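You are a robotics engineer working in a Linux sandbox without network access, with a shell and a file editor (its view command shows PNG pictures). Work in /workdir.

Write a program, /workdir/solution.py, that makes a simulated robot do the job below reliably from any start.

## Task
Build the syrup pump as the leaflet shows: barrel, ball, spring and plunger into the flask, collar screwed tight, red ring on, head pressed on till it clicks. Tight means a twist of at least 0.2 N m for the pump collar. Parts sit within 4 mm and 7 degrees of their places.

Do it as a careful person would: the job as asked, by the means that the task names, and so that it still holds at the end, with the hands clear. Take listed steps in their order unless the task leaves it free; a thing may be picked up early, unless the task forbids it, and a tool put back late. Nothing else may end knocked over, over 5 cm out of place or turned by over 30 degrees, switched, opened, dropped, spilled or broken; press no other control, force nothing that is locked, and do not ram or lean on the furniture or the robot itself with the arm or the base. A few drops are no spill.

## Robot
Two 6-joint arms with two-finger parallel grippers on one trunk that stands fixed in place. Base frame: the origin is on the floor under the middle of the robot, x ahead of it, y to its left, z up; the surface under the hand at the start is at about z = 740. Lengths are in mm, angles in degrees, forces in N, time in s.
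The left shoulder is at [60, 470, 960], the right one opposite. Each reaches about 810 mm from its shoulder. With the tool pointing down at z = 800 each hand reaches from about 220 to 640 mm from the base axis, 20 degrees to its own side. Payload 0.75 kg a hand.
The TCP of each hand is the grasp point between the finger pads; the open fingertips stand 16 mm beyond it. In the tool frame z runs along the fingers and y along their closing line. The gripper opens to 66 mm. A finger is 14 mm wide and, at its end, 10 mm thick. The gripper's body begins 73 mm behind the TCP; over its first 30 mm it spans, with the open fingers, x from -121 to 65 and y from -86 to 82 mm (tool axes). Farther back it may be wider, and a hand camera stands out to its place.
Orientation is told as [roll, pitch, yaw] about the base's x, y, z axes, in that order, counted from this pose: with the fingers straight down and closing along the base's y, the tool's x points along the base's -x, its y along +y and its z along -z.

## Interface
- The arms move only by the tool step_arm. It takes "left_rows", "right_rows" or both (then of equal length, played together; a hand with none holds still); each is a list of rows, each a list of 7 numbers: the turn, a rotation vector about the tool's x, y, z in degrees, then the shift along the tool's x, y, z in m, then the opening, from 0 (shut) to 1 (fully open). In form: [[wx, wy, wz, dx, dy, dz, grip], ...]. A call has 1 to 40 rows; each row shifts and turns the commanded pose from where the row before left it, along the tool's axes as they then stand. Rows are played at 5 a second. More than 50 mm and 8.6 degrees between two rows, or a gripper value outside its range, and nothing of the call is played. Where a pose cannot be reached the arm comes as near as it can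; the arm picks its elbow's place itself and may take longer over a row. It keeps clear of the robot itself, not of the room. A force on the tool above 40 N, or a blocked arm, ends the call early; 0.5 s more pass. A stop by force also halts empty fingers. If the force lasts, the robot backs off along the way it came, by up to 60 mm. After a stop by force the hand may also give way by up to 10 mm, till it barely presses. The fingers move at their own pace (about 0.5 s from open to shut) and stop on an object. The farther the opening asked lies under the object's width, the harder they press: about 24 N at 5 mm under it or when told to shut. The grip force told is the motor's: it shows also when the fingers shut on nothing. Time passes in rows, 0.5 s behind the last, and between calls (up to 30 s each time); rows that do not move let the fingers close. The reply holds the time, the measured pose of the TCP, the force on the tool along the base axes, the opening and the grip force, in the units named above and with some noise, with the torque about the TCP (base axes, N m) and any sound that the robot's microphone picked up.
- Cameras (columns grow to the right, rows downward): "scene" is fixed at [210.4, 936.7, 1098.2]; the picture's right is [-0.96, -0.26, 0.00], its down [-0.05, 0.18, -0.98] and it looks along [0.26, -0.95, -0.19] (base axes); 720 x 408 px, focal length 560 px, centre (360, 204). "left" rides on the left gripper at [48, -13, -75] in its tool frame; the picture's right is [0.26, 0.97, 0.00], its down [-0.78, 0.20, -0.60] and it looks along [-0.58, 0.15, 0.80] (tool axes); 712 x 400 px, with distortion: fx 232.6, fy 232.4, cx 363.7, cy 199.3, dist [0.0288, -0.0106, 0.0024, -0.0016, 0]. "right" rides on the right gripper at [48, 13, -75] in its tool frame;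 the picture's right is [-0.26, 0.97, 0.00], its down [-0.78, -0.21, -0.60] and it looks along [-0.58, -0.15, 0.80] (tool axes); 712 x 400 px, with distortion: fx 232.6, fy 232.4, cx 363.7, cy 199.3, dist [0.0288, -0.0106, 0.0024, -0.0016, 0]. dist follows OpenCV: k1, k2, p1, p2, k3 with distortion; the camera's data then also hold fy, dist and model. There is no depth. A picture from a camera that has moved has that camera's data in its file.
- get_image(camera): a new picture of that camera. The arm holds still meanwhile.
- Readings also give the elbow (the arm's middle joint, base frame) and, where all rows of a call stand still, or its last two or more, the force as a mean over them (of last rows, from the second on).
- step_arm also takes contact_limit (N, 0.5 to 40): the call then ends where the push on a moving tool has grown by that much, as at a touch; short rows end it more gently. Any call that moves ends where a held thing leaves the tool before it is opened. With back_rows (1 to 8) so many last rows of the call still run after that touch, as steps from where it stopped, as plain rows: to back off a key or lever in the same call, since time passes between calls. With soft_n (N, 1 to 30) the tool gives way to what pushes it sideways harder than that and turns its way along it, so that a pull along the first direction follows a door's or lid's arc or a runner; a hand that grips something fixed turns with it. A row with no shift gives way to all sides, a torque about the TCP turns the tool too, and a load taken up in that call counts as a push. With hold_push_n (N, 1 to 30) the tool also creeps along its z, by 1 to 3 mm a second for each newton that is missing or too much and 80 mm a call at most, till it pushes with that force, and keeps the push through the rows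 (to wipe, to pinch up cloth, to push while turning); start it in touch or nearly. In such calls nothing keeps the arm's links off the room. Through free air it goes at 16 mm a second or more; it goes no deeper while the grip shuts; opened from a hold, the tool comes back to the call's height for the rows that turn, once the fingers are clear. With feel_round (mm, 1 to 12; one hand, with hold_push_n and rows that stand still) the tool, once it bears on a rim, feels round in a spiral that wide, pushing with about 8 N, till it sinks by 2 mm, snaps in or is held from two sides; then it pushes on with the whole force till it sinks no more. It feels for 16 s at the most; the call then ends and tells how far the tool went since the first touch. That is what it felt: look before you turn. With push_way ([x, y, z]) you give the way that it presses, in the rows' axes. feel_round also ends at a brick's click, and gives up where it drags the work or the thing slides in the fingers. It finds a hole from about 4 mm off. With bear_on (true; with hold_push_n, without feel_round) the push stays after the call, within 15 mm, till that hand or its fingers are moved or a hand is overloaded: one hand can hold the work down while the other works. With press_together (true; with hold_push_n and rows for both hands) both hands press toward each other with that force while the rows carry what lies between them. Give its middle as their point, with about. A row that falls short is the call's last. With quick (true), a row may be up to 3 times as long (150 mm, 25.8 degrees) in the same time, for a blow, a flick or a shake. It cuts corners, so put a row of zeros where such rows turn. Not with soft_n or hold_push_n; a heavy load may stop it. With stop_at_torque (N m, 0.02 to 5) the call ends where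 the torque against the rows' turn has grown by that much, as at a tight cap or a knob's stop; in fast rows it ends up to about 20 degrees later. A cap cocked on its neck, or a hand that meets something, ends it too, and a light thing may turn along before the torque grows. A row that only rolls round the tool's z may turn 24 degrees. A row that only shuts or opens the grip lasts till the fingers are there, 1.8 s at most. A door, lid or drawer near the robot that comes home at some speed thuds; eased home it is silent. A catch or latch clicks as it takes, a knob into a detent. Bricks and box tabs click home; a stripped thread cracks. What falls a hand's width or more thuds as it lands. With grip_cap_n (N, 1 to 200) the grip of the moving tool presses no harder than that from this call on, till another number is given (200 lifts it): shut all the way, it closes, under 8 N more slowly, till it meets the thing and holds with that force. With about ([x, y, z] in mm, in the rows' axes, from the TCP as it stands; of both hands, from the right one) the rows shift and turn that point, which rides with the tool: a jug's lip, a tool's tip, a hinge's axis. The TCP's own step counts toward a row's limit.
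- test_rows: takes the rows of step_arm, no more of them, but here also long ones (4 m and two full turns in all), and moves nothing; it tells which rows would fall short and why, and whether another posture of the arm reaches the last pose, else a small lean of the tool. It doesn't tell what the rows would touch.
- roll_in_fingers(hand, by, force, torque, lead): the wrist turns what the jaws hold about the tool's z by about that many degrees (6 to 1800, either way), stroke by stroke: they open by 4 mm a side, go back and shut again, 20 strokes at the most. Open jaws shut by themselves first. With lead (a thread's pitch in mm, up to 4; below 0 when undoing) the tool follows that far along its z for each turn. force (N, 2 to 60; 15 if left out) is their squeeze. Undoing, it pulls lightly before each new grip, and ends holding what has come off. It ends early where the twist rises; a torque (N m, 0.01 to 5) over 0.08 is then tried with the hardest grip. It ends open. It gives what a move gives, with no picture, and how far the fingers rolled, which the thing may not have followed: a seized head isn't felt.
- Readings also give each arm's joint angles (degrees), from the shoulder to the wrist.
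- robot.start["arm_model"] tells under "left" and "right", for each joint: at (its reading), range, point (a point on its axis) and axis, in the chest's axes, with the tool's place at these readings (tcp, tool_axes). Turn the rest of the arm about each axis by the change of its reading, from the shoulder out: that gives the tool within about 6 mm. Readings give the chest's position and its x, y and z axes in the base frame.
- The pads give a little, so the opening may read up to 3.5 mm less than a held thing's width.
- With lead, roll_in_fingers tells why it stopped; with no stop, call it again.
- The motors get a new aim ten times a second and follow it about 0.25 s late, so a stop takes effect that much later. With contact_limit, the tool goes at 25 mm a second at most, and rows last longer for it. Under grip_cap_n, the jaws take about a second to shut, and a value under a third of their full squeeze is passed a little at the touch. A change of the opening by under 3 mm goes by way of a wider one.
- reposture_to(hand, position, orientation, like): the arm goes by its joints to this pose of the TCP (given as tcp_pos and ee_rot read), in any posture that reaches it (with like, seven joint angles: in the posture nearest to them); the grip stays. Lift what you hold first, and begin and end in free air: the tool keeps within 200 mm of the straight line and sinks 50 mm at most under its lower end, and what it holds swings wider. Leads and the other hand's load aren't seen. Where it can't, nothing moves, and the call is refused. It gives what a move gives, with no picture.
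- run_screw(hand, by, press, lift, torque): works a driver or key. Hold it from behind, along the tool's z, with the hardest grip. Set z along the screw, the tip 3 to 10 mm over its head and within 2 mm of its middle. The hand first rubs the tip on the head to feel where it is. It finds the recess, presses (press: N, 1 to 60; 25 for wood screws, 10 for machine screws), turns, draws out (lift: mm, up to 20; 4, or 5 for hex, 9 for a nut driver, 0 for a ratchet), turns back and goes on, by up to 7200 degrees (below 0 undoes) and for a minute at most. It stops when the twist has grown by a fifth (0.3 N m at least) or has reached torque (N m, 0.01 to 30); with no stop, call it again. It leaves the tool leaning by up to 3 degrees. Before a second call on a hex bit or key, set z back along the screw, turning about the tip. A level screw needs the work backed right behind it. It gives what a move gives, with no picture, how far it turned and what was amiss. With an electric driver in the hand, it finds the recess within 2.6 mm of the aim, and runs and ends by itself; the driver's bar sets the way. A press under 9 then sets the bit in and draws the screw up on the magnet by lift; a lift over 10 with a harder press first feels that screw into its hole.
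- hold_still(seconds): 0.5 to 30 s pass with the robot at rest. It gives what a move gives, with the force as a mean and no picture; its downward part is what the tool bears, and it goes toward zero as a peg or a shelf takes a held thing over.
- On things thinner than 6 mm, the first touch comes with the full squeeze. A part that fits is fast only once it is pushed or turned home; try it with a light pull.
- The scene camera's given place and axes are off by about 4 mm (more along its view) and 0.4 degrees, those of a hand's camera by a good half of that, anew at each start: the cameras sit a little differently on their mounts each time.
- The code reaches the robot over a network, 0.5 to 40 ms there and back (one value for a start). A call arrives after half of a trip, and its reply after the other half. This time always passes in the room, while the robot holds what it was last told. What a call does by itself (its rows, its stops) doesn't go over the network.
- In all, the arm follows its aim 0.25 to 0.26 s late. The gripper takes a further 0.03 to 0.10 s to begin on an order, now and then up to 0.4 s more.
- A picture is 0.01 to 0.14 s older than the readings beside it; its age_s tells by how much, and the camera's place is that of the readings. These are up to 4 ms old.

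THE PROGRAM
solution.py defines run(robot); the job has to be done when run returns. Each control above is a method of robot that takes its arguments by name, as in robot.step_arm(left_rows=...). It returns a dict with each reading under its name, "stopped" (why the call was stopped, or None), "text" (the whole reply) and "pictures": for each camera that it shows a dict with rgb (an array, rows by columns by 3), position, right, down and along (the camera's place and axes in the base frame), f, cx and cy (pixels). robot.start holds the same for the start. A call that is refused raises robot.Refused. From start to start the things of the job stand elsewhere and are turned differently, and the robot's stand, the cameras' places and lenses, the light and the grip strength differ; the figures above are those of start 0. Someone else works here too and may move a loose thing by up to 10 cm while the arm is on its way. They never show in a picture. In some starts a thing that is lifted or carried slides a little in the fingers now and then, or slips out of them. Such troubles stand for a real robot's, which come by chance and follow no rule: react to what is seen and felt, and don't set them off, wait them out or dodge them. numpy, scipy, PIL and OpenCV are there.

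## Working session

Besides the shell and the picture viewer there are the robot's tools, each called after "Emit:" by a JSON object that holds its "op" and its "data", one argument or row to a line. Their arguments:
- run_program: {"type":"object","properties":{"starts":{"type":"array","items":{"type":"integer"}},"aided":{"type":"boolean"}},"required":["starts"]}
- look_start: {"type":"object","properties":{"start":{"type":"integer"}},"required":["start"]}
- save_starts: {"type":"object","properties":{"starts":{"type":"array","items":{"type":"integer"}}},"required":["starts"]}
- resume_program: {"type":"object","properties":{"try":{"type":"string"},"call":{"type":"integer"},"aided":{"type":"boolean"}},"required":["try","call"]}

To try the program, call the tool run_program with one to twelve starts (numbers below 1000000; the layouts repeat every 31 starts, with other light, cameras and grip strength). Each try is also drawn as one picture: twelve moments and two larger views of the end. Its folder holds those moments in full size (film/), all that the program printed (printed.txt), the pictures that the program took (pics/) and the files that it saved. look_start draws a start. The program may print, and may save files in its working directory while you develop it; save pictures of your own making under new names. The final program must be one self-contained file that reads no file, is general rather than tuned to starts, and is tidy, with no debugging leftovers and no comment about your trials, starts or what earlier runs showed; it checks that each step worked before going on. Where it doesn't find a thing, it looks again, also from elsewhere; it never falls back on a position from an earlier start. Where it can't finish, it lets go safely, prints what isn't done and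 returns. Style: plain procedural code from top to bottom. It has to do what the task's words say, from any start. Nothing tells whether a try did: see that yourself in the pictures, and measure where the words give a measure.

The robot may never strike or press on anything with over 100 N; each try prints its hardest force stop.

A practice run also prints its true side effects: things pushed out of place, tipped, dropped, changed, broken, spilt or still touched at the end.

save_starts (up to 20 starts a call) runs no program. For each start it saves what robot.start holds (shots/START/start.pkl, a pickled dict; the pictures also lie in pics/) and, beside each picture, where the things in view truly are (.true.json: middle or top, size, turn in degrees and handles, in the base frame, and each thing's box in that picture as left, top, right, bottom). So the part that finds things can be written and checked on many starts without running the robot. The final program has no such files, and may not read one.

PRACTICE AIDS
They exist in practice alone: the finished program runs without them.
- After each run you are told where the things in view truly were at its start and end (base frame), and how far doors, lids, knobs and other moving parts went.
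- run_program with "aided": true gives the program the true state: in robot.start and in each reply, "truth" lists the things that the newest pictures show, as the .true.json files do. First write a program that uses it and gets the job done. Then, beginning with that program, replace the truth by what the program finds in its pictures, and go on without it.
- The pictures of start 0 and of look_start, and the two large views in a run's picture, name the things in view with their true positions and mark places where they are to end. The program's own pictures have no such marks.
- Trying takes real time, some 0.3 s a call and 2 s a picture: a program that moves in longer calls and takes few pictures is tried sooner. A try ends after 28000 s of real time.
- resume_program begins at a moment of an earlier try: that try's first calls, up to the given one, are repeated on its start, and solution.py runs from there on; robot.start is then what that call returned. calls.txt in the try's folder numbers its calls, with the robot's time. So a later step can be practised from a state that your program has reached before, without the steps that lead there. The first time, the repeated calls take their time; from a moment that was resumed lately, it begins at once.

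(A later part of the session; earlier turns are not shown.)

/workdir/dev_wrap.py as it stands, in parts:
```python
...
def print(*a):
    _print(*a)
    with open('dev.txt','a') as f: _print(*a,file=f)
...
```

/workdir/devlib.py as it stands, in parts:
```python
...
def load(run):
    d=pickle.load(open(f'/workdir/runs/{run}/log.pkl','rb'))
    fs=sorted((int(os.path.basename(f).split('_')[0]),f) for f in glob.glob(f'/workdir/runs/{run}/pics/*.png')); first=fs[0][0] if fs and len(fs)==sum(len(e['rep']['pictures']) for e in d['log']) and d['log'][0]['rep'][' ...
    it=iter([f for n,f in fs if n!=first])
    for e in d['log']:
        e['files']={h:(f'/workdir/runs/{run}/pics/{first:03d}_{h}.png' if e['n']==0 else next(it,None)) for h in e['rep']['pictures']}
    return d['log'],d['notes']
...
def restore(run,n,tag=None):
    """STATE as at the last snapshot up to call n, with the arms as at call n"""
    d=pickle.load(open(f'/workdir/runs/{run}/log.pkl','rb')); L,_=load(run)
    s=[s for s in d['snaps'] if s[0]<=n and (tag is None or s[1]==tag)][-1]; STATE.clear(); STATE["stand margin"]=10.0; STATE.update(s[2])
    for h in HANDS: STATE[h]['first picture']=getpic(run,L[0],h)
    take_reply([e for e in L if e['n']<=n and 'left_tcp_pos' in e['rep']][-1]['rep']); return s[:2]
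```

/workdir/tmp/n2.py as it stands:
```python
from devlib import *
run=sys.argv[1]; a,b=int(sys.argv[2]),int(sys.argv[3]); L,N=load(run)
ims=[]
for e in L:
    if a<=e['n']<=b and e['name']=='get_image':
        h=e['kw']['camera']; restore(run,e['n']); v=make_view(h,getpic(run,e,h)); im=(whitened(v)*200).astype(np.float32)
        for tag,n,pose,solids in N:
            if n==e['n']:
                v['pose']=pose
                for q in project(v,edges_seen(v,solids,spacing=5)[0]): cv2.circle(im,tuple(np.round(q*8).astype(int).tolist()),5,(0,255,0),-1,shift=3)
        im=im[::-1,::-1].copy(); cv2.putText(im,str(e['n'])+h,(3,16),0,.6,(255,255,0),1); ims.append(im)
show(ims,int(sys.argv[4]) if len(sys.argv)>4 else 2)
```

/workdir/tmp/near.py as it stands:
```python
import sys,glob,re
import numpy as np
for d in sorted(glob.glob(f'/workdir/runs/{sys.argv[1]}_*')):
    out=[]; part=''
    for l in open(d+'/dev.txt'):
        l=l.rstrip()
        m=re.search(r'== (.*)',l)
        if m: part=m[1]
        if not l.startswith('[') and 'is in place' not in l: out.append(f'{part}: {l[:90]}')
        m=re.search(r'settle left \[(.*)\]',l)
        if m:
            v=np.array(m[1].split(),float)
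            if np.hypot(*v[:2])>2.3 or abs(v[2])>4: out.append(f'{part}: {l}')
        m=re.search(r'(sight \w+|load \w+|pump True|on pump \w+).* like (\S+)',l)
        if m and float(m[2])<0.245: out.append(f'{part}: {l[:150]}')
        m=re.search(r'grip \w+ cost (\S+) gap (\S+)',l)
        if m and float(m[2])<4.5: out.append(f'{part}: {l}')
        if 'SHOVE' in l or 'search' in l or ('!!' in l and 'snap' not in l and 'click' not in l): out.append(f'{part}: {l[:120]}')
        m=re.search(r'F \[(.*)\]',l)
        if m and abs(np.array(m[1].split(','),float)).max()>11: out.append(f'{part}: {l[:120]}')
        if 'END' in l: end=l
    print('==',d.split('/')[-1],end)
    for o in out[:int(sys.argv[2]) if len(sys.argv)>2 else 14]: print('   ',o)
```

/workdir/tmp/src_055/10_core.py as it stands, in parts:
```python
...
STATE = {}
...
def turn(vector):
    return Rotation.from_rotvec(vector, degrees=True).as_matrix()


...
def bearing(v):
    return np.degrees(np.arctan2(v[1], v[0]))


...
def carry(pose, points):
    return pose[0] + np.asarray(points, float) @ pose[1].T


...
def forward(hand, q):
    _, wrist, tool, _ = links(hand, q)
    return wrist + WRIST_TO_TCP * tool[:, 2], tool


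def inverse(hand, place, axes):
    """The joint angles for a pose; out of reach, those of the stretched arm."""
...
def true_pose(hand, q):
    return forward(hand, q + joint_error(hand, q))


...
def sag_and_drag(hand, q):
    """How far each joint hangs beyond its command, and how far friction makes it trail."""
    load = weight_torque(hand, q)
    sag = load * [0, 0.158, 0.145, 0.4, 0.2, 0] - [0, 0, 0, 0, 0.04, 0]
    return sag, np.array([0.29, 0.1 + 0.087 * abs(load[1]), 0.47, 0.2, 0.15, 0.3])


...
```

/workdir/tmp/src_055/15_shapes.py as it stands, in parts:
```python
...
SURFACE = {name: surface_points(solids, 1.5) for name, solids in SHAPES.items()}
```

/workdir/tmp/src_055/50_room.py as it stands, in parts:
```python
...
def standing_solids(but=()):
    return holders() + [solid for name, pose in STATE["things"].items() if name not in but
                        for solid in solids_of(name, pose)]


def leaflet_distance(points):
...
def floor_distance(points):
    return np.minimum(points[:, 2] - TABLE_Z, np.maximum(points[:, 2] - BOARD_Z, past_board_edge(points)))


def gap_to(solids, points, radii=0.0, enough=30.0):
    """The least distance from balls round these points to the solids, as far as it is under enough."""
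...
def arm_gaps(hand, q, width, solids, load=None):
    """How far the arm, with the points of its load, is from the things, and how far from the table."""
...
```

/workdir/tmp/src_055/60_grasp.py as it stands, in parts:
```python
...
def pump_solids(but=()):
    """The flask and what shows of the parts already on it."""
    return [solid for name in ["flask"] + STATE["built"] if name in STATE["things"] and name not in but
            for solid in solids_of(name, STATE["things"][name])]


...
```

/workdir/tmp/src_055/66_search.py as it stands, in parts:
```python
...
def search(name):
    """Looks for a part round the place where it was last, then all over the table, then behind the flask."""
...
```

```bash
cd /workdir; python3 tmp/near.py 056 8 | grep -v "load ring"; grep -n "add head" -A40 runs/056_start273/dev.txt | cut -c1-180; grep -n "add ring" -A14 runs/056_start278/dev.txt | cut -c1-180;  grep "label\|on pump head" runs/056_start279/dev.txt | cut -c1-180
```

```text
== 056_start269 [673 971s] END cpu 136
    add plunger: [302 450s] settle left [-0.3  -2.67 -2.87]
== 056_start270 [724 1015s] END cpu 154
== 056_start271 [641 882s] END cpu 129
== 056_start272 [591 783s] END cpu 110
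    add barrel: [85 129s] settle left [-1.79  0.3  -4.04]
    add plunger: [264 359s] load plunger like 0.23 d [-1.    0.52  0.24] lean -24.0>-17.2 y -0.1 w 8.7 <err [7.3 3.9 0.2] tilt 7/1>
== 056_start273 [677 955s] END cpu 152
    add head: [537 730s] load head like 0.09 d [-5.98 -0.04  1.88] lean 79.4>78.5 y 0.8 w 20.2 <err [ -4.9 -12.1  14.7] tilt 1/102>
    add head: [543 738s] load head like 0.09 d [-2.48  0.48  1.73] lean 78.5>78.0 y 0.7 w 20.3 <err [ -2.9 -10.3  14.5] tilt 1/112>
    add head: [552 748s] on pump head False at [ -0.64   3.41 209.63] tilt 3.8 yaw -79.2 like 0.08 <true d[ 96.71 163.31] low -0.5 tilt 180 relyaw 44>
    add head: [559 759s] on pump head False at [  3.43   2.01 211.72] tilt 2.8 yaw -79.8 like 0.01 <true d[ 96.71 163.31] low -0.5 tilt 180 relyaw 44>
    add head: the head is not in its place
    add head: [559 759s] search head
== 056_start274 [701 951s] END cpu 139
    add head: the head is not where it was
    add head: [583 780s] search head
== 056_start275 [713 958s] END cpu 122
    add barrel: the flask was not where it had been
    add barrel: the barrel has shifted in the fingers
== 056_start276 [620 837s] END cpu 116
== 056_start277 [619 829s] END cpu 108
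== 056_start278 [676 926s] END cpu 133
    add ring: [530 717s] settle left [-1.72 -5.18 -2.65]
    add ring: something is in the way of the left hand
== 056_start279 [664 918s] END cpu 127
    add barrel: [100 159s] load barrel like 0.22 d [-0.1   0.06  0.59] lean 105.6>105.6 y -0.0 w 22.4 <err [6.6 1.2 2.4] tilt 0/1>
    add spring: [170 256s] !! step_arm None stopped in row 5 (right hand): the held thing left the tool; the commanded pose is now the m
    add spring: the right arm was stopped: stopped in row 5 (right hand): the held thing left the tool; th
    add spring: the spring has slipped out of the fingers
    add spring: [171 258s] search spring
    add spring: [229 336s] let go spring held at [-0.11 -1.28 41.82] F [11.7, -5.5, -0.4]
    add head: [537 737s] SHOVE head ('head', array([25.98, 15.  ,  0.  ]), 'right') tilt 28
== 056_start280 [683 906s] END cpu 128
108:[515 694s] == add head
109-[522 705s] sight head moved [ 0.81 -0.87  1.38] ax [0.   0.96 0.28] like 0.43
110-[522 705s] grip left cost 10.4 gap 11.2 pinch (5, 22) tilt 9
111-[530 719s] load head like 0.53 d [ 0.83 -0.01 -1.04] lean 78.9>79.4 y 0.5 w 20.3 <err [ 1.7 -1.9  2. ] tilt 75/75>
112-[530 719s] took head [('left', 20.3, 33.2)]
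113-[530 719s] put on head lean 79 angle 345 end 194
114-[537 730s] load head like 0.09 d [-5.98 -0.04  1.88] lean 79.4>78.5 y 0.8 w 20.2 <err [ -4.9 -12.1  14.7] tilt 1/102>
115-[537 730s] pump True d [ 0.54 -0.01  0.65] like 0.55 [-0.  0.  1.]
116-[543 738s] load head like 0.09 d [-2.48  0.48  1.73] lean 78.5>78.0 y 0.7 w 20.3 <err [ -2.9 -10.3  14.5] tilt 1/112>
117-[543 738s] let go head held at [ 0.52  0.74 -4.13] F [-5.6, 5.1, 1.5]
118-[552 748s] pump True d [ 0.08 -0.3   0.43] like 0.47 [-0.  0.  1.]
119-[552 748s] on pump head False at [ -0.64   3.41 209.63] tilt 3.8 yaw -79.2 like 0.08 <true d[ 96.71 163.31] low -0.5 tilt 180 relyaw 44>
120-[559 759s] pump True d [-0.46  0.17 -1.76] like 0.53 [-0.  0.  1.]
121-[559 759s] on pump head False at [  3.43   2.01 211.72] tilt 2.8 yaw -79.8 like 0.01 <true d[ 96.71 163.31] low -0.5 tilt 180 relyaw 44>
122-the head is not in its place
123-[559 759s] search head
124-[572 778s]   -> [650.11 409.59 754.5 ] ax[ 0.  0. -1.]
125-[580 799s] sight head moved [ 0.04 -0.54  0.93] ax [ 0.  0. -1.] like 0.44
126-[580 799s] grip left cost 29.1 gap 10.0 pinch (5, 22) tilt 55
127-[589 815s] load head like 0.51 d [ 0.36  0.02 -0.45] lean 125.3>124.5 y -0.7 w 20.5 <err [ 3.  -1.6  1.6] tilt 179/178>
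128-[589 815s] took head [('left', 20.5, 32.6)]
129-[589 815s] put down left
130-[593 834s] load head like 0.47 d [0.8  0.03 2.87] lean 124.5>130.4 y 0.2 w 20.4 <err [ 1.  -0.9  1.3] tilt 103/103>
131-[597 839s] let go head held at [1.39 0.26 1.37] F [-0.6, -0.8, 1.0]
132-[607 851s] sight head moved [ 6.13  5.85 -1.62] ax [-0.89 -0.36  0.28] like 0.35
133-[607 851s] grip left cost 7.5 gap 30.0 pinch (5, 22) tilt 5
134-[615 864s] load head like 0.31 d [ 0.17  0.12 -0.26] lean 78.8>78.9 y -0.4 w 20.7 <err [ 0.5 -1.2 -0.5] tilt 74/74>
135-[615 864s] took head [('left', 20.7, 32.7)]
136-[615 864s] put on head lean 79 angle 345 end 194
137-[622 877s] load head like 0.35 d [-0.19 -0.03  0.02] lean 78.9>78.9 y -0.4 w 20.7 <err [3.  1.1 2.7] tilt 0/0>
138-[622 877s] pump True d [ 0.3  -0.1   1.71] like 0.51 [-0.    0.01  1.  ]
139-[632 887s] load head like 0.35 d [ 0.02 -0.03 -0.13] lean 78.9>78.9 y -0.3 w 20.7 <err [2.7 0.4 2.7] tilt 0/0>
140-[632 887s] let go head held at [0.32 0.08 2.59] F [0.1, 0.4, 5.0]
141-[641 897s] pump True d [ 0.3   0.01 -0.26] like 0.50 [-0.    0.01  1.  ]
142-[641 897s] on pump head True at [  0.31   0.62 196.63] tilt 0.2 yaw -20.5 like 0.52 <true d[-0.32  0.67] low 196.5 tilt 0 relyaw 122>
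143-[641 897s] == finish head
144-[649 912s] label 218 true -142.0
145-[656 919s] pump True d [-0.53  0.06 -1.84] like 0.51 [-0.    0.01  1.  ]
146-[656 919s] on pump head True at [  0.18   0.2  197.06] tilt 0.1 yaw -20.5 like 0.50 <true d[-0.32  0.67] low 196.5 tilt 0 relyaw 122>
147-[664 934s] !! step_arm snap None
148-[665 935s] pressed True [5.2, -2.1, 17.1]
102:[515 693s] == add ring
103-[522 706s] sight ring moved [ 1.66 -2.34  0.47] ax [-0.  0.  1.] like 0.55
104-[522 706s] grip left cost 12.4 gap 8.3 pinch (6.5, 22) tilt 35
105-[530 717s] settle left [-1.72 -5.18 -2.65]
106-something is in the way of the left hand
107-[530 717s] regain
108-[539 727s] sight ring moved [-0.11  0.02  0.38] ax [-0.  0.  1.] like 0.56
109-[539 727s] grip left cost 11.7 gap 8.4 pinch (6.5, 22) tilt 30
110-[545 737s] settle left [ 1.27 -0.48 -0.62]
111-[550 743s] load ring like 0.46 d [-0.05 -0.01 -0.05] lean 29.9>28.4 y -0.4 w 20.2 <err [-0.9  2.6  0.2] tilt 2/1>
112-[550 743s] took ring [('left', 20.2, 33.3)]
113-[550 743s] put on ring lean 28 angle 75 end 159
114-[557 756s] load ring like 0.60 d [-0.14  0.01 -0.05] lean 28.4>28.0 y -1.1 w 20.2 <err [-1.2  3.9  0.2] tilt 0/2>
115-[557 756s] pump True d [1.78 2.43 0.49] like 0.54 [-0.  0.  1.]
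116-[563 766s] load ring like 0.37 d [ 1.16 -0.04 -1.13] lean 28.0>22.8 y -1.1 w 20.2 <err [-0.9  3.7  1.8] tilt 5/2>
[623 866s] on pump head True at [  1.19   0.81 198.73] tilt 2.4 yaw -44.9 like 0.50 <true d[0.21 1.79] low 199.5 tilt 2 relyaw 64>
[630 877s] label 252 true -109.0
[637 884s] on pump head True at [  1.72   1.08 198.25] tilt 2.5 yaw -44.9 like 0.49 <true d[0.21 1.79] low 199.5 tilt 2 relyaw 64>
[662 912s] on pump head True at [  0.44  -0.37 189.43] tilt 0.9 yaw -106.5 like 0.44 <true d[-0.63  0.74] low 190.5 tilt 1 relyaw 3>
```

```bash
cd /workdir; ./py tmp/n2.py 056_start273 520 552 3; cp tmp/a.png tmp/b.png; cat > tmp/t2.py <<'EOF'
from devlib import *
run='056_start273'; D=pickle.load(open(f'/workdir/runs/{run}/log.pkl','rb'))
for e in D['log']:
    if 526<=e['n']<=547:
        t=[t for t in e['rep'].get('truth') or [] if 'head' in t['name']]
        r=e['rep']
        print(e['n'],e['name'],len(e['kw'].get('left_rows',[])),r.get('time'),r.get('left_tcp_pos'),r.get('left_ee_rot'),r.get('left_grip_width'),r.get('left_ft_force'),r.get('heard'),t and (t[0]['centre'],t[0]['yaw'],t[0]['tilt']))
EOF
./py tmp/t2.py
```

```text
526 step_arm 6 715.2 [528.7, 118.6, 759.1] [5.0, 4.2, -91.0] 38.0 [-8.5, 7.5, 2.3] None ([549.0, 128.0, 751.0], 125.0, 74)
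527 step_arm 2 716.3 [530.0, 117.2, 759.1] [5.3, 3.8, -91.0] 20.3 [0.8, -0.7, 0.3] None ([550.0, 127.0, 752.0], 123.0, 75)
528 step_arm 6 718.0 [530.6, 116.0, 784.0] [5.5, 3.5, -91.1] 20.3 [3.7, -1.7, -2.4] None ([551.0, 126.0, 777.0], 123.0, 75)
529 step_arm 1 718.8 [530.6, 116.0, 784.2] [5.5, 3.5, -91.1] 20.3 [3.1, -1.7, -3.1] None ([551.0, 126.0, 777.0], 123.0, 75)
530 get_image 0 None None None None None None ([551.0, 126.0, 777.0], 123.0, 75)
531 step_arm 27 726.5 [569.7, 331.4, 1016.5] [-8.9, 77.3, -128.4] 20.2 [0.9, -0.4, 2.4] None ([602.0, 334.0, 1015.0], -174.0, 102)
532 step_arm 1 727.2 [569.6, 331.5, 1016.2] [-9.1, 77.3, -128.6] 20.2 [0.0, -0.5, 0.4] None ([602.0, 334.0, 1015.0], -174.0, 102)
533 get_image 0 None None None None None None ([602.0, 334.0, 1015.0], -174.0, 102)
534 reposture_to 0 728.0 [569.4, 331.5, 1016.0] [-9.2, 77.2, -128.7] 20.2 [-0.8, -0.7, -1.2] None ([602.0, 334.0, 1015.0], -174.0, 102)
535 step_arm 6 729.7 [518.4, 275.4, 981.1] [-8.5, 77.2, -128.1] 20.2 [1.3, -1.1, 1.4] None ([551.0, 279.0, 979.0], -172.0, 102)
536 step_arm 1 730.4 [518.0, 275.7, 980.1] [-8.9, 77.4, -128.3] 20.2 [0.4, -0.1, 2.0] None ([550.0, 279.0, 978.0], -173.0, 102)
537 get_image 0 None None None None None None ([550.0, 279.0, 978.0], -173.0, 102)
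538 step_arm 4 733.0 [547.5, 291.3, 960.0] [-7.7, 76.7, -127.1] 20.2 [-6.0, 4.9, 1.5] None ([580.0, 294.0, 958.0], -171.0, 103)
539 step_arm 4 734.3 [547.8, 291.2, 949.5] [-7.3, 76.9, -126.7] 20.2 [1.7, -1.2, 2.5] None ([580.0, 294.0, 947.0], -171.0, 103)
540 step_arm 8 736.4 [546.4, 292.1, 937.8] [-7.0, 76.7, -126.3] 20.3 [0.6, -0.7, 2.3] None ([579.0, 294.0, 933.0], -157.0, 112)
541 step_arm 1 737.2 [547.2, 291.6, 936.7] [-7.0, 76.9, -126.3] 20.3 [-4.9, 4.4, 1.9] None ([579.0, 293.0, 932.0], -157.0, 112)
542 step_arm 1 737.9 [547.3, 291.5, 936.8] [-6.9, 76.9, -126.2] 20.3 [-5.6, 5.1, 1.5] None ([579.0, 293.0, 932.0], -157.0, 112)
543 get_image 0 None None None None None None ([579.0, 293.0, 932.0], -157.0, 112)
544 step_arm 2 739.4 [547.6, 291.3, 937.1] [-6.5, 76.9, -125.8] 34.5 [-5.5, 3.6, 1.3] None ([649.0, 431.0, 754.0], -8.0, 180)
545 step_arm 8 741.6 [529.0, 261.8, 942.6] [-6.9, 76.9, -126.3] 34.5 [-4.9, 6.0, 2.3] None ([649.0, 431.0, 754.0], -8.0, 180)
546 step_arm 2 742.7 [528.5, 261.8, 942.7] [-7.0, 76.8, -126.2] 65.9 [-5.1, 6.4, 1.5] None ([649.0, 431.0, 754.0], -8.0, 180)
547 step_arm 8 745.5 [568.8, 283.1, 1004.9] [-7.0, 76.3, -126.7] 65.9 [-7.5, 5.4, 0.1] None ([649.0, 431.0, 754.0], -8.0, 180)
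```

View /workdir/tmp/b.png

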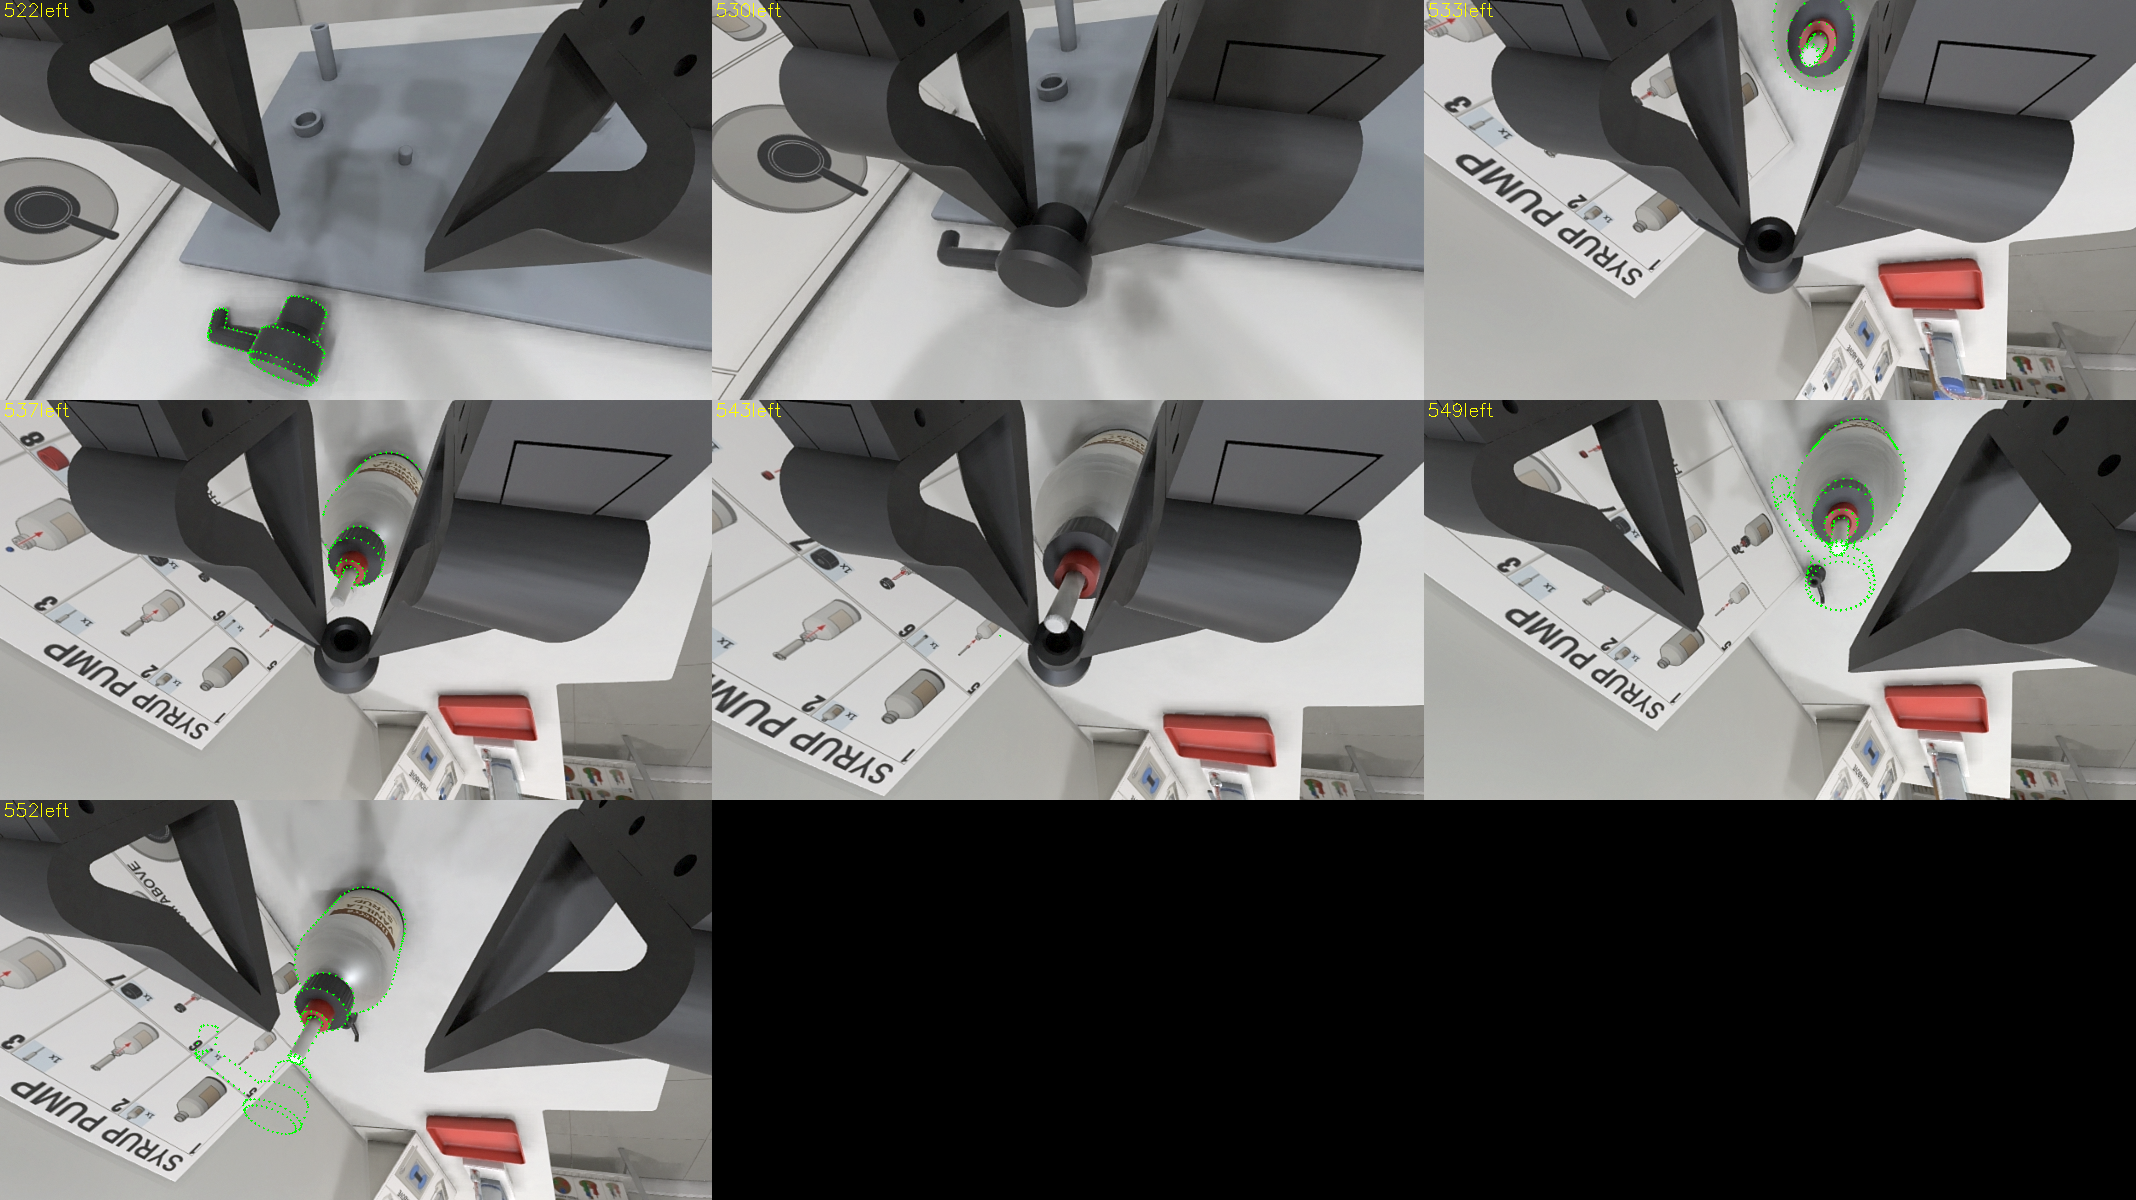

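```bash
cd /workdir; cat > tmp/t2.py <<'EOF'
from devlib import *
run='056_start273'; L,N=load(run); print(restore(run,530,'put head')); arm=STATE['left']
e=[e for e in L if e['n']==531][0]; prev=[e for e in L if e['n']==530][0]
print('leaflet',STATE['leaflet'][0],bearing(STATE['leaflet'][1][:,0]),[ (t['name'],t['centre'],t['yaw']) for x in L for t in x['rep'].get('truth') or [] if 'leaflet' in t['name']][:1], STATE['things']['flask'][0])
place,axes=forward('left',e['cal']['left']['q']*0+prev['cal']['left']['command'])
load_=carry(arm['in_hand'],SURFACE['head'])
for r in e['kw']['left_rows']:
    place=place+axes@np.array(r[3:6])*1000; axes=axes@turn(r[:3]); q=inverse('left',place,axes); q=q+sag_and_drag('left',q)[0]; P=true_pose('left',q); pts=carry(P,load_)
    print(P[0].round(),q.round(),'pump %.0f'%gap_to(pump_solids(),pts,0,99),'leaf %.0f'%leaflet_distance(pts).min(),'floor %.0f'%floor_distance(pts).min(),'arm',np.round(arm_gaps('left',q,20,standing_solids())))
print(e['rep']['text'][:600])
EOF
./py tmp/t2.py
```

```text
(530, 'put head')
leaflet [665. 199. 740.] 0.0 [('pump leaflet', [763.0, 201.0, 873.0], -89.0)] [556.13 286.76 741.43]
[536. 107. 804.] [ 39.  59.  44.  -6.  74. -51.] pump 99 leaf 88 floor 36 arm [30. 37.]
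[538. 105. 819.] [ 39.  57.  44.  -6.  74. -51.] pump 99 leaf 93 floor 50 arm [30. 51.]
[539. 104. 826.] [ 39.  57.  44.  -6.  74. -51.] pump 99 leaf 95 floor 57 arm [30. 58.]
[540. 103. 829.] [ 39.  56.  44.  -6.  74. -51.] pump 99 leaf 97 floor 59 arm [30. 61.]
[541. 114. 832.] [ 39.  56.  45.  -9.  74. -52.] pump 95 leaf 97 floor 64 arm [30. 65.]
[549. 133. 845.] [ 39.  54.  47. -13.  76. -53.] pump 74 leaf 98 floor 77 arm [30. 77.]
[555. 150. 859.] [ 38.  52.  48. -18.  77. -54.] pump 57 leaf 101 floor 92 arm [30. 91.]
[560. 167. 874.] [ 38.  50.  49. -23.  78. -56.] pump 45 leaf 105 floor 108 arm [ 30. 107.]
[565. 183. 891.] [ 38.  49.  51. -27.  79. -57.] pump 41 leaf 110 floor 125 arm [ 30. 123.]
[569. 199. 908.] [ 38.  47.  52. -32.  81. -58.] pump 34 leaf 116 floor 143 arm [ 30. 141.]
[573. 215. 926.] [ 38.  45.  54. -36.  82. -60.] pump 33 leaf 123 floor 162 arm [ 30. 160.]
[575. 230. 946.] [ 38.  44.  55. -41.  83. -61.] pump 25 leaf 132 floor 182 arm [ 30. 180.]
[578. 245. 966.] [ 37.  42.  56. -45.  84. -63.] pump 28 leaf 141 floor 204 arm [ 26. 190.]
[579. 259. 987.] [ 37.  40.  58. -50.  86. -64.] pump 38 leaf 151 floor 226 arm [ 30. 198.]
[ 580.  273. 1008.] [ 37.  39.  59. -55.  87. -65.] pump 56 leaf 163 floor 249 arm [ 30. 208.]
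[ 579.  285. 1030.] [ 37.  37.  61. -59.  88. -67.] pump 79 leaf 176 floor 272 arm [ 30. 218.]
[ 578.  297. 1053.] [ 37.  35.  62. -64.  89. -68.] pump 99 leaf 189 floor 296 arm [ 30. 230.]
[ 575.  308. 1076.] [ 37.  34.  64. -68.  91. -70.] pump 99 leaf 204 floor 321 arm [ 30. 242.]
[ 572.  319. 1099.] [ 37.  32.  65. -73.  92. -71.] pump 99 leaf 220 floor 345 arm [ 30. 255.]
[ 570.  324. 1111.] [ 36.  31.  66. -75.  93. -72.] pump 99 leaf 228 floor 357 arm [ 30. 262.]
[ 569.  325. 1116.] [ 36.  31.  66. -76.  93. -72.] pump 99 leaf 232 floor 362 arm [ 30. 265.]
[ 573.  322. 1092.] [ 36.  33.  67. -76.  93. -72.] pump 99 leaf 215 floor 339 arm [ 30. 241.]
[ 574.  321. 1072.] [ 36.  35.  68. -76.  93. -72.] pump 99 leaf 202 floor 319 arm [ 30. 221.]
[ 575.  321. 1051.] [ 36.  36.  69. -76.  93. -72.] pump 99 leaf 189 floor 300 arm [ 30. 202.]
[ 575.  321. 1031.] [ 36.  38.  70. -76.  93. -72.] pump 90 leaf 178 floor 280 arm [ 30. 183.]
[ 574.  321. 1021.] [ 36.  39.  71. -76.  93. -72.] pump 81 leaf 172 floor 270 arm [ 30. 173.]
[ 574.  321. 1017.] [ 36.  39.  71. -76.  93. -72.] pump 78 leaf 170 floor 266 arm [ 30. 168.]
time: 726.5
left_tcp_pos: [569.7, 331.4, 1016.5]
left_ee_rot: [-8.9, 77.3, -128.4]
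left_ft_force: [0.9, -0.4, 2.4]
left_torque: [0.03, 0.05, 0.07]
left_grip_width: 20.2
left_gripper_force: 33.2
left_joint angles: [36.7, 38.4, 0.0, 70.7, -75.8, 92.7, -71.8]
left_elbow: [247.3, 331.6, 1160.1]
right_tcp_pos: [331.0, -382.8, 1014.6]
right_ee_rot: [-0.1, 0.8, -0.8]
right_ft_force: [-1.5, -0.7, 0.0]
right_torque: [0.0, 0.02, 0.02]
right_grip_width: 54.8
right_gripper_force: 0.3
right_joint angles: [17.7, -12.7, 0.0, 112.6, 0.1, 81.0, 18.4]
right_elbow: [52.9, -474.1, 1266.5]
left joints allow a turn
```

```bash
cd /workdir; cat > tmp/t2.py <<'EOF'
import glob,re,numpy as np
R={}
for f in sorted(glob.glob('/workdir/runs/03[345]_*/dev.txt')+glob.glob('/workdir/runs/04[3678]_*/dev.txt')+glob.glob('/workdir/runs/05[256]_*/dev.txt')):
    L=open(f).read().split('\n')
    for i,l in enumerate(L):
        m=re.search(r'\[(\d+) \d+s\] load (\w+) like (\S+)',l)
        if m:
            st='take' if 'took' in L[i+1] else 'over' if '] pump' in L[i+1] else 'last'
            R.setdefault((m[2],st),[]).append((float(m[3]),f.split('/')[-2][:3]+f.split('/')[-2][9:],int(m[1])))
for k in sorted(R): v=sorted(R[k]); print(k,len(v),'med',v[len(v)//2][0],v[:6])
EOF
python3 tmp/t2.py; sed -n 1,200p src/40_outline.py
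```

```text
('ball', 'last') 172 med 0.29 [(0.17, '047224', 171), (0.18, '048235', 169), (0.2, '046220', 194), (0.21, '048236', 198), (0.21, '052252', 208), (0.21, '055257', 208)]
('ball', 'over') 118 med 0.5 [(0.38, '056279', 132), (0.41, '046217', 138), (0.43, '052248', 159), (0.43, '056278', 177), (0.44, '034124', 103), (0.44, '046218', 199)]
('ball', 'take') 172 med 0.33 [(0.25, '046219', 136), (0.25, '056278', 170), (0.26, '052247', 156), (0.27, '035154', 125), (0.27, '0431001', 155), (0.27, '047228', 158)]
('barrel', 'last') 195 med 0.36 [(0.12, '035142', 79), (0.17, '052253', 113), (0.18, '046216', 126), (0.19, '055259', 107), (0.2, '048235', 102), (0.2, '055260', 106)]
('barrel', 'over') 129 med 0.54 [(-0.01, '047223', 93), (0.37, '033103', 72), (0.37, '048229', 94), (0.38, '055258', 98), (0.39, '034129', 74), (0.39, '034136', 68)]
('barrel', 'take') 199 med 0.44 [(0.12, '047223', 86), (0.24, '03592', 62), (0.26, '035154', 62), (0.29, '046216', 85), (0.3, '03392', 62), (0.3, '046216', 109)]
('collar', 'last') 186 med 0.44 [(0.32, '046217', 324), (0.33, '034125', 313), (0.33, '035155', 262), (0.33, '046222', 359), (0.34, '034124', 265), (0.34, '046218', 394)]
('collar', 'over') 117 med 0.63 [(0.53, '046218', 381), (0.53, '046222', 345), (0.56, '034125', 293), (0.56, '046217', 311), (0.57, '033121', 339), (0.57, '034135', 254)]
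('collar', 'take') 187 med 0.52 [(0.44, '035153', 276), (0.44, '043204', 245), (0.44, '052253', 324), (0.44, '056272', 318), (0.45, '033103', 234), (0.45, '034126', 216)]
('head', 'last') 176 med 0.5 [(0.09, '056273', 543), (0.29, '056279', 566), (0.3, '035144', 516), (0.3, '046217', 548), (0.32, '046222', 567), (0.33, '056272', 546)]
('head', 'over') 116 med 0.54 [(0.09, '056273', 537), (0.28, '035144', 511), (0.35, '056273', 622), (0.38, '046220', 564), (0.39, '052251', 553), (0.39, '056278', 622)]
('head', 'take') 177 med 0.5 [(0.27, '046217', 545), (0.28, '056279', 563), (0.31, '056273', 615), (0.33, '035142', 458), (0.34, '046222', 564), (0.38, '046222', 591)]
('plunger', 'last') 178 med 0.47 [(0.18, '052254', 315), (0.19, '034124', 198), (0.19, '034130', 204), (0.2, '046211', 262), (0.2, '047223', 404), (0.2, '052256', 254)]
('plunger', 'over') 116 med 0.54 [(0.48, '047229', 239), (0.49, '033110', 215), (0.49, '043201', 172), (0.49, '048229', 217), (0.49, '048236', 319), (0.49, '055262', 263)]
('plunger', 'take') 178 med 0.46 [(0.32, '03397', 246), (0.38, '047226', 281), (0.38, '047231', 274), (0.39, '048244', 270), (0.4, '03389', 201), (0.4, '043200', 202)]
('ring', 'last') 117 med 0.22 [(0.14, '048241', 580), (0.15, '034132', 407), (0.16, '046214', 516), (0.16, '048234', 492), (0.16, '048240', 543), (0.16, '055266', 515)]
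('ring', 'over') 116 med 0.51 [(0.39, '056279', 506), (0.41, '046217', 490), (0.42, '033114', 492), (0.42, '034124', 417), (0.42, '035155', 414), (0.42, '043207', 504)]
('ring', 'take') 117 med 0.44 [(0.36, '046220', 503), (0.37, '035140', 437), (0.37, '052251', 507), (0.37, '055264', 545), (0.38, '034127', 440), (0.38, '035155', 409)]
('spring', 'last') 190 med 0.41 [(0.26, '056274', 243), (0.3, '048243', 235), (0.32, '033110', 193), (0.32, '034139', 141), (0.33, '033119', 185), (0.33, '034135', 166)]
('spring', 'over') 117 med 0.47 [(0.36, '052253', 218), (0.37, '034124', 156), (0.37, '055268', 252), (0.38, '035155', 150), (0.39, '033100', 191), (0.39, '046212', 254)]
('spring', 'take') 191 med 0.4 [(0.24, '033100', 165), (0.27, '035154', 186), (0.29, '03592', 164), (0.29, '048238', 226), (0.3, '047226', 215), (0.3, '047227', 227)]


# ---------------------------------------------------------------- fitting outlines to pictures

def hidden_by(solid, points, eye):
    """Whether the solid stands between each point and the eye."""
    profile, (place, axes) = solid
    points, eye = (points - place) @ axes, (eye - place) @ axes
    way = unit(eye - points)
    flat = (way[:, :2] ** 2).sum(1) + 1e-9
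    middle = -(points[:, :2] * way[:, :2]).sum(1) / flat
    half = np.sqrt(np.maximum(middle ** 2 - ((points[:, :2] ** 2).sum(1) - profile[:, 0].max() ** 2) / flat, 0))
    ends = np.sort(([profile[:, 1].min(), profile[:, 1].max()] - points[:, 2:]) / (way[:, 2:] + 1e-9), 1)
    first = np.maximum(np.maximum(middle - half, ends[:, 0]), 0)
    last = np.minimum(np.minimum(middle + half, ends[:, 1]), np.linalg.norm(eye - points, axis=1))
    hidden = last > first
    if not hidden.any():
        return hidden
    steps = first[hidden, None] + (last - first)[hidden, None] * np.linspace(0.02, 0.98, 25)
    spots = points[hidden, None] + way[hidden, None] * steps[..., None]
    hidden[hidden] = inside_profile(profile, np.hypot(spots[..., 0], spots[..., 1]), spots[..., 2]).any(1)
    return hidden


def solid_edges(solid, eye, spacing):
    """Points, tangents and outward directions on those rims and contours of a solid that face the eye."""
    profile, pose = solid
    eye = (eye - pose[0]) @ pose[1]
    steps = np.roll(profile, -1, 0) - profile
    along = unit(steps)
    normals = along[:, ::-1] * [1, -1]
    far = np.hypot(*eye[:2]) + 1e-6
    level = (normals * (profile - [0, eye[2]])).sum(1)
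    rows = []
    for k, (r, z) in enumerate(profile):
        if r > 0.01:
            count = int(2 * np.pi * r / spacing) + 6
            angles = (np.arange(count) + 0.5) * 2 * np.pi / count
            before, after = (normals[j, 0] * far * np.cos(angles) > level[j] for j in (k - 1, k))
            convex = normals[k - 1] @ along[k] < 0
            sharp = along[k - 1] @ along[k] < 0.8
            lift = unit(normals[k - 1] + normals[k])
            rows += [(r, z, a, *lift, 0, 0, 1) for a in angles[((before ^ after) & convex) | (before & after & sharp)]]
        if abs(level[k]) < normals[k, 0] * far:
            count = int(np.linalg.norm(steps[k]) / spacing + 0.7)
            angle = np.arccos(level[k] / (normals[k, 0] * far))
            rows += [(*(profile[k] + (j + 0.5) / count * steps[k]), side * angle, *normals[k], *along[k], 0)
                     for j in range(count) for side in (-1, 1)]
    r, z, angle, lift_r, lift_z, along_r, along_z, round_about = np.array(rows).reshape(-1, 8).T[..., None]
    angle = angle + np.arctan2(eye[1], eye[0])
    out = np.hstack([np.cos(angle), np.sin(angle), 0 * angle])
    return (carry(pose, r * out + z * UP), (along_r * out + along_z * UP + round_about * np.cross(UP, out)) @ pose[1].T,
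            (lift_r * out + lift_z * UP) @ pose[1].T)


def edges_seen(view, solids, blockers=(), spacing=2.5, anywhere=False):
    """Points and tangents on the edges that this view shows of the solids; spacing is in pixels.

    With anywhere, edges outside the picture or behind the fingers are kept.
    """
    eye = view["pose"][0]
    step = spacing * max(np.linalg.norm(eye - solids[0][1][0]), 80) / view["lens"]["f"]
    points, tangents, lifts = (np.vstack(part) for part in zip(*[solid_edges(solid, eye, step) for solid in solids]))
    seen = (sample(free_of_fingers(view), project(view, points)) > 0.99) | anywhere
    for solid in [*solids, *blockers]:
        seen[seen] = ~hidden_by(solid, (points + 0.15 * lifts)[seen], eye)
    return points[seen], tangents[seen]


def edge_picture(view):
    """The picture on a scale on which steps in dark and in light places count alike."""
    if "edges" not in view:
        view["edges"] = packed(blur(np.sqrt(np.minimum(whitened(view), 9) + 0.02), 0.6))
    return view["edges"]


def fit_pose(views, solids_at, spread, reaches=(5, 3, 2, 1.5), start=None, blockers=(), looseness=0.3):
    """Moves solids till their edges lie on those in the pictures.

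    solids_at(x) gives the solids for unknowns x, which are expected at zero give or take their spread.
    Each camera may be off its place by about looseness. Returns x, the share of edges met and x's covariance.
    """
    size = len(spread)
    spread = np.r_[spread, [looseness] * 3 * len(views)]
    x = np.r_[np.zeros(size) if start is None else start, np.zeros(3 * len(views))]
    for reach in reaches:
        marks, wanted, solids = [], 0, solids_at(x[:size])
        for k, view in enumerate(views):
            pose = moved(view["pose"], x[size + 3 * k:][:3])
            points, tangents = edges_seen(view, solids, blockers)
            wanted += len(points)
            if len(points):
                pixels, normals = normals_of(view, points, tangents, pose)
                offsets, heights = step_along(edge_picture(view), pixels, normals, reach)
                owners = np.argmin([abs(distance_to(solid, points)) for solid in solids], 0)
                for j, (_, frame) in enumerate(solids):
                    good = (heights > 0.02) & (owners == j)
                    marks.append((k, j, (points[good] - frame[0]) @ frame[1],
                                  (pixels + normals * offsets[:, None])[good], normals[good]))
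        if wanted < 10:
            return x[:size], 0.0, np.diag(spread[:size] ** 2)

        def misfit(x):
            solids = solids_at(x[:size])
            return np.concatenate([((project(views[k], carry(solids[j][1], local) - x[size + 3 * k:][:3]) - seen)
                                    * normals).sum(1) for k, j, local, seen, normals in marks])

        x, errors, covariance = solve(misfit, x, spread, reach / 4, 1, max(reach / 2, 1))
    return x[:size], (abs(errors) < 0.7).sum() / wanted, covariance[:size, :size]


def nudged(pose, x, pivot):
    """The pose shifted by x[:3] and turned by x[3:6] about the point of its axis at the height pivot."""
    axes = turn(x[3:6]) @ pose[1]
    return pose[0] + x[:3] + pivot * (pose[1] - axes)[:, 2], axes


def slopes_of(view):
    return [cv2.Sobel(edge_picture(view), cv2.CV_32F, *order, scale=1 / (8 * PACKING)) for order in ((1, 0), (0, 1))]


def edge_field(view, sigma, pixels):
    """At each pixel the direction of its edge (as a doubled angle, shorter if faint) and whether it can be seen."""
    step = int(sigma)
    if sigma not in view:
        across, down = slopes_of(view)
        field = np.dstack([(across * across - down * down).mean(2), (2 * across * down).mean(2)])
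        slope = np.sqrt(np.linalg.norm(field, axis=2, keepdims=True))
        free = free_of_fingers(view)[..., None]
        view[sigma] = packed(blur(np.dstack([free * field / (slope * (slope + 0.015) + 1e-9), free]), sigma)[::step, ::step])
    return sample(view[sigma], pixels / step)


def agreement(views, edges_of, shifts, sigma):
    """For each shift, how well the pictures bear out the edges that edges_of(view) gives: 0 not at all, 1 fully."""
    votes, count = np.zeros(len(shifts)), 20.0
    for view in views:
        points, tangents = edges_of(view)
        if len(points):
            x, y = normals_of(view, points, tangents)[1].T
            field = edge_field(view, sigma, project(view, points + shifts[:, None]))
            votes, count = votes + field[..., 0] @ (x * x - y * y) + field[..., 1] @ (2 * x * y), count + field[..., 2].sum(1)
    return votes / count


def shifts_within(reach, step):
    """A grid of shifts; reach is how far it goes along each axis."""
    lines = [step * np.arange(-int(limit / step), int(limit / step) + 1) for limit in reach]
    return np.stack(np.meshgrid(*lines, indexing="ij"), -1).reshape(-1, 3)


def coil_edges(pose, count):
    """Points and tangents that run round the spring as its coils do."""
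    angles, heights = 2.4 * np.arange(count), np.linspace(1, 29, count)
    outward = np.column_stack([np.cos(angles), np.sin(angles), 0 * angles])
    return carry(pose, 7 * outward + np.outer(heights, UP)), np.cross(UP, outward) @ pose[1].T


def best_shift(views, solids, shifts, sigma, blockers=(), toll=0.0):
    """The agreement at the shift of the solids that the pictures bear out best, less a toll a mm, and that shift."""
    def edges_of(view):
        points, tangents = edges_seen(view, solids, blockers, 2 * sigma, True)
        if solids[0][0] is SHAPES["spring"][0][0]:
            return [np.vstack(pair) for pair in zip((points, tangents), coil_edges(solids[0][1], len(points)))]
        return points, tangents

    scores = agreement(views, edges_of, shifts, sigma) - toll * np.linalg.norm(shifts, axis=1)
    return scores.max(), shifts[scores.argmax()]
```

```bash
cd /workdir; grep -n "add barrel" -A32 runs/047_start223/dev.txt | cut -c1-190; grep -n "load barrel" -B3 -A6 runs/035_start142/dev.txt | cut -c1-190 | head -40; ./py tmp/n2.py 047_start223 76 112 3
```

```text
2:[70 79s] == add barrel
3-[77 117s] sight barrel moved [ 0.81 -1.37 -0.45] ax [-0.48  0.88  0.06] like 0.54
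4-[77 117s] grip left cost 5.8 gap 4.4 pinch (122, 23.5) tilt 5
5-[81 126s] settle left [-0.99  0.71  3.16]
6-[85 131s] !! step_arm None stopped in row 1 (left hand): the held thing left the tool; the commanded pose is now the measured one
7-[86 131s] load barrel like 0.12 d [10.02 -0.15  3.06] lean 81.5>106.0 y -0.1 w 0.0 <err [-1.7 14.3 39.8] tilt 111/86>
8-[86 131s] took barrel [('left', 0.0, 25.9)]
9-[86 131s] put on barrel lean 106 angle 285 end 59
10-[93 144s] load barrel like -0.01 d [ 0.16 -1.04 -0.04] lean 106.0>105.9 y -0.1 w 0.0 <err [159.7 219.9 216.4] tilt 0/86>
11-[93 144s] pump False d [0. 0. 0.] like -0.04 
12-the flask was not where it had been
13-[147 216s] regain
14-the barrel has slipped out of the fingers
15-[149 223s] search barrel
16-[224 318s]   -> [396.86 -53.81 759.79] ax[-0.51  0.86  0.06]
17-[232 334s] sight barrel moved [ 1.04 -1.53 -0.48] ax [-0.51  0.86  0.06] like 0.53
18-[232 334s] grip left cost 5.1 gap 6.1 pinch (122, 23.5) tilt 5
19-[242 348s] load barrel like 0.50 d [ 0.16 -0.02 -0.39] lean 81.6>81.4 y -0.1 w 21.8 <err [-1.6  1.2  0.3] tilt 87/87>
20-[242 348s] took barrel [('left', 21.8, 33.0)]
21-[242 348s] put on barrel lean 81 angle 255 end 41
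22-[248 359s] load barrel like 0.53 d [-0.09 -0.   -0.  ] lean 81.4>81.4 y -0.0 w 21.8 <err [-3.6  1.9  0.8] tilt 0/0>
23-[248 359s] pump True d [ 0.16 -1.97 -0.53] like 0.55 
24-[259 378s] load barrel like 0.31 d [-1.21 -0.14 -0.61] lean 81.4>81.8 y 0.2 w 21.6 <err [-1.8  3.2  1.8] tilt 1/0>
25-[259 378s] let go barrel held at [ 1.09  1.67 25.34] F [-5.9, 1.1, 3.2]
26-[269 388s] pump True d [ 0.85 -0.31  0.86] like 0.45 
27-[269 388s] on pump barrel True at [ 0.08  1.37 15.83] tilt 0.4 yaw -0.0 like 0.57 <true d[-1.  0.] low 15.0 tilt 0 relyaw 0>
28-the barrel is in place
29-[269 388s] == add ball
30-[276 401s] sight ball moved [ 0.2  -0.43 -2.3 ] ax [-0. -0.  1.] like 0.49
31-[276 401s] grip left cost 2.4 gap 25.1 pinch (6, 12) tilt 10
32-[280 408s] settle left [ 0.96 -1.09  0.48]
33-[284 411s] load ball like 0.33 d [-2.43  0.53 -0.  ] lean -9.7>-9.7 y 0.0 w 9.9 <err [ 0.7 -0.2 -4.9] tilt 0/34>
34-[284 411s] took ball [('left', 9.9, 33.2)]
2-[50 64s] == add barrel
3-[55 100s] sight barrel moved [ 1.06 -0.8  -0.86] ax [-0.08 -0.99  0.08] like 0.48
4-[55 100s] grip left cost 4.9 gap 20.4 pinch (108, 23.5) tilt 20
5:[64 113s] load barrel like 0.42 d [-0.26 -0.05  0.03] lean 105.6>105.8 y -0.2 w 22.5 <err [-4.5  2.  -0.9] tilt 85/86>
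6-[64 113s] took barrel [('left', 22.5, 24.2)]
7-[64 113s] put on barrel lean 106 angle 30 end 59
8:[70 127s] load barrel like 0.51 d [-0.41 -0.12  0.38] lean 105.8>106.0 y -0.2 w 22.0 <err [-1.9  4.6 -1.1] tilt 0/0>
9-[70 127s] pump True d [ 2.86 -1.59 -2.5 ] like 0.49 
10:[79 142s] load barrel like 0.12 d [ 0.41  0.06 -0.24] lean 106.0>102.5 y 0.2 w 22.0 <err [-1.5  4.3 -1. ] tilt 4/1>
11-[79 142s] let go barrel held at [ 1.66  1.43 45.48] F [-0.4, 1.7, 3.4]
12-[87 153s] pump True d [-0.47 -0.41  1.09] like 0.32 
13-[87 153s] on pump barrel True at [-1.   -1.03 14.67] tilt 0.9 yaw 0.1 like 0.58 <true d[0. 0.] low 15.0 tilt 0 relyaw -41>
14-the barrel is in place
15-[87 153s] == add ball
16-[93 167s] sight ball moved [-0.4   0.27  1.59] ax [-0. -0.  1.] like 0.49
```

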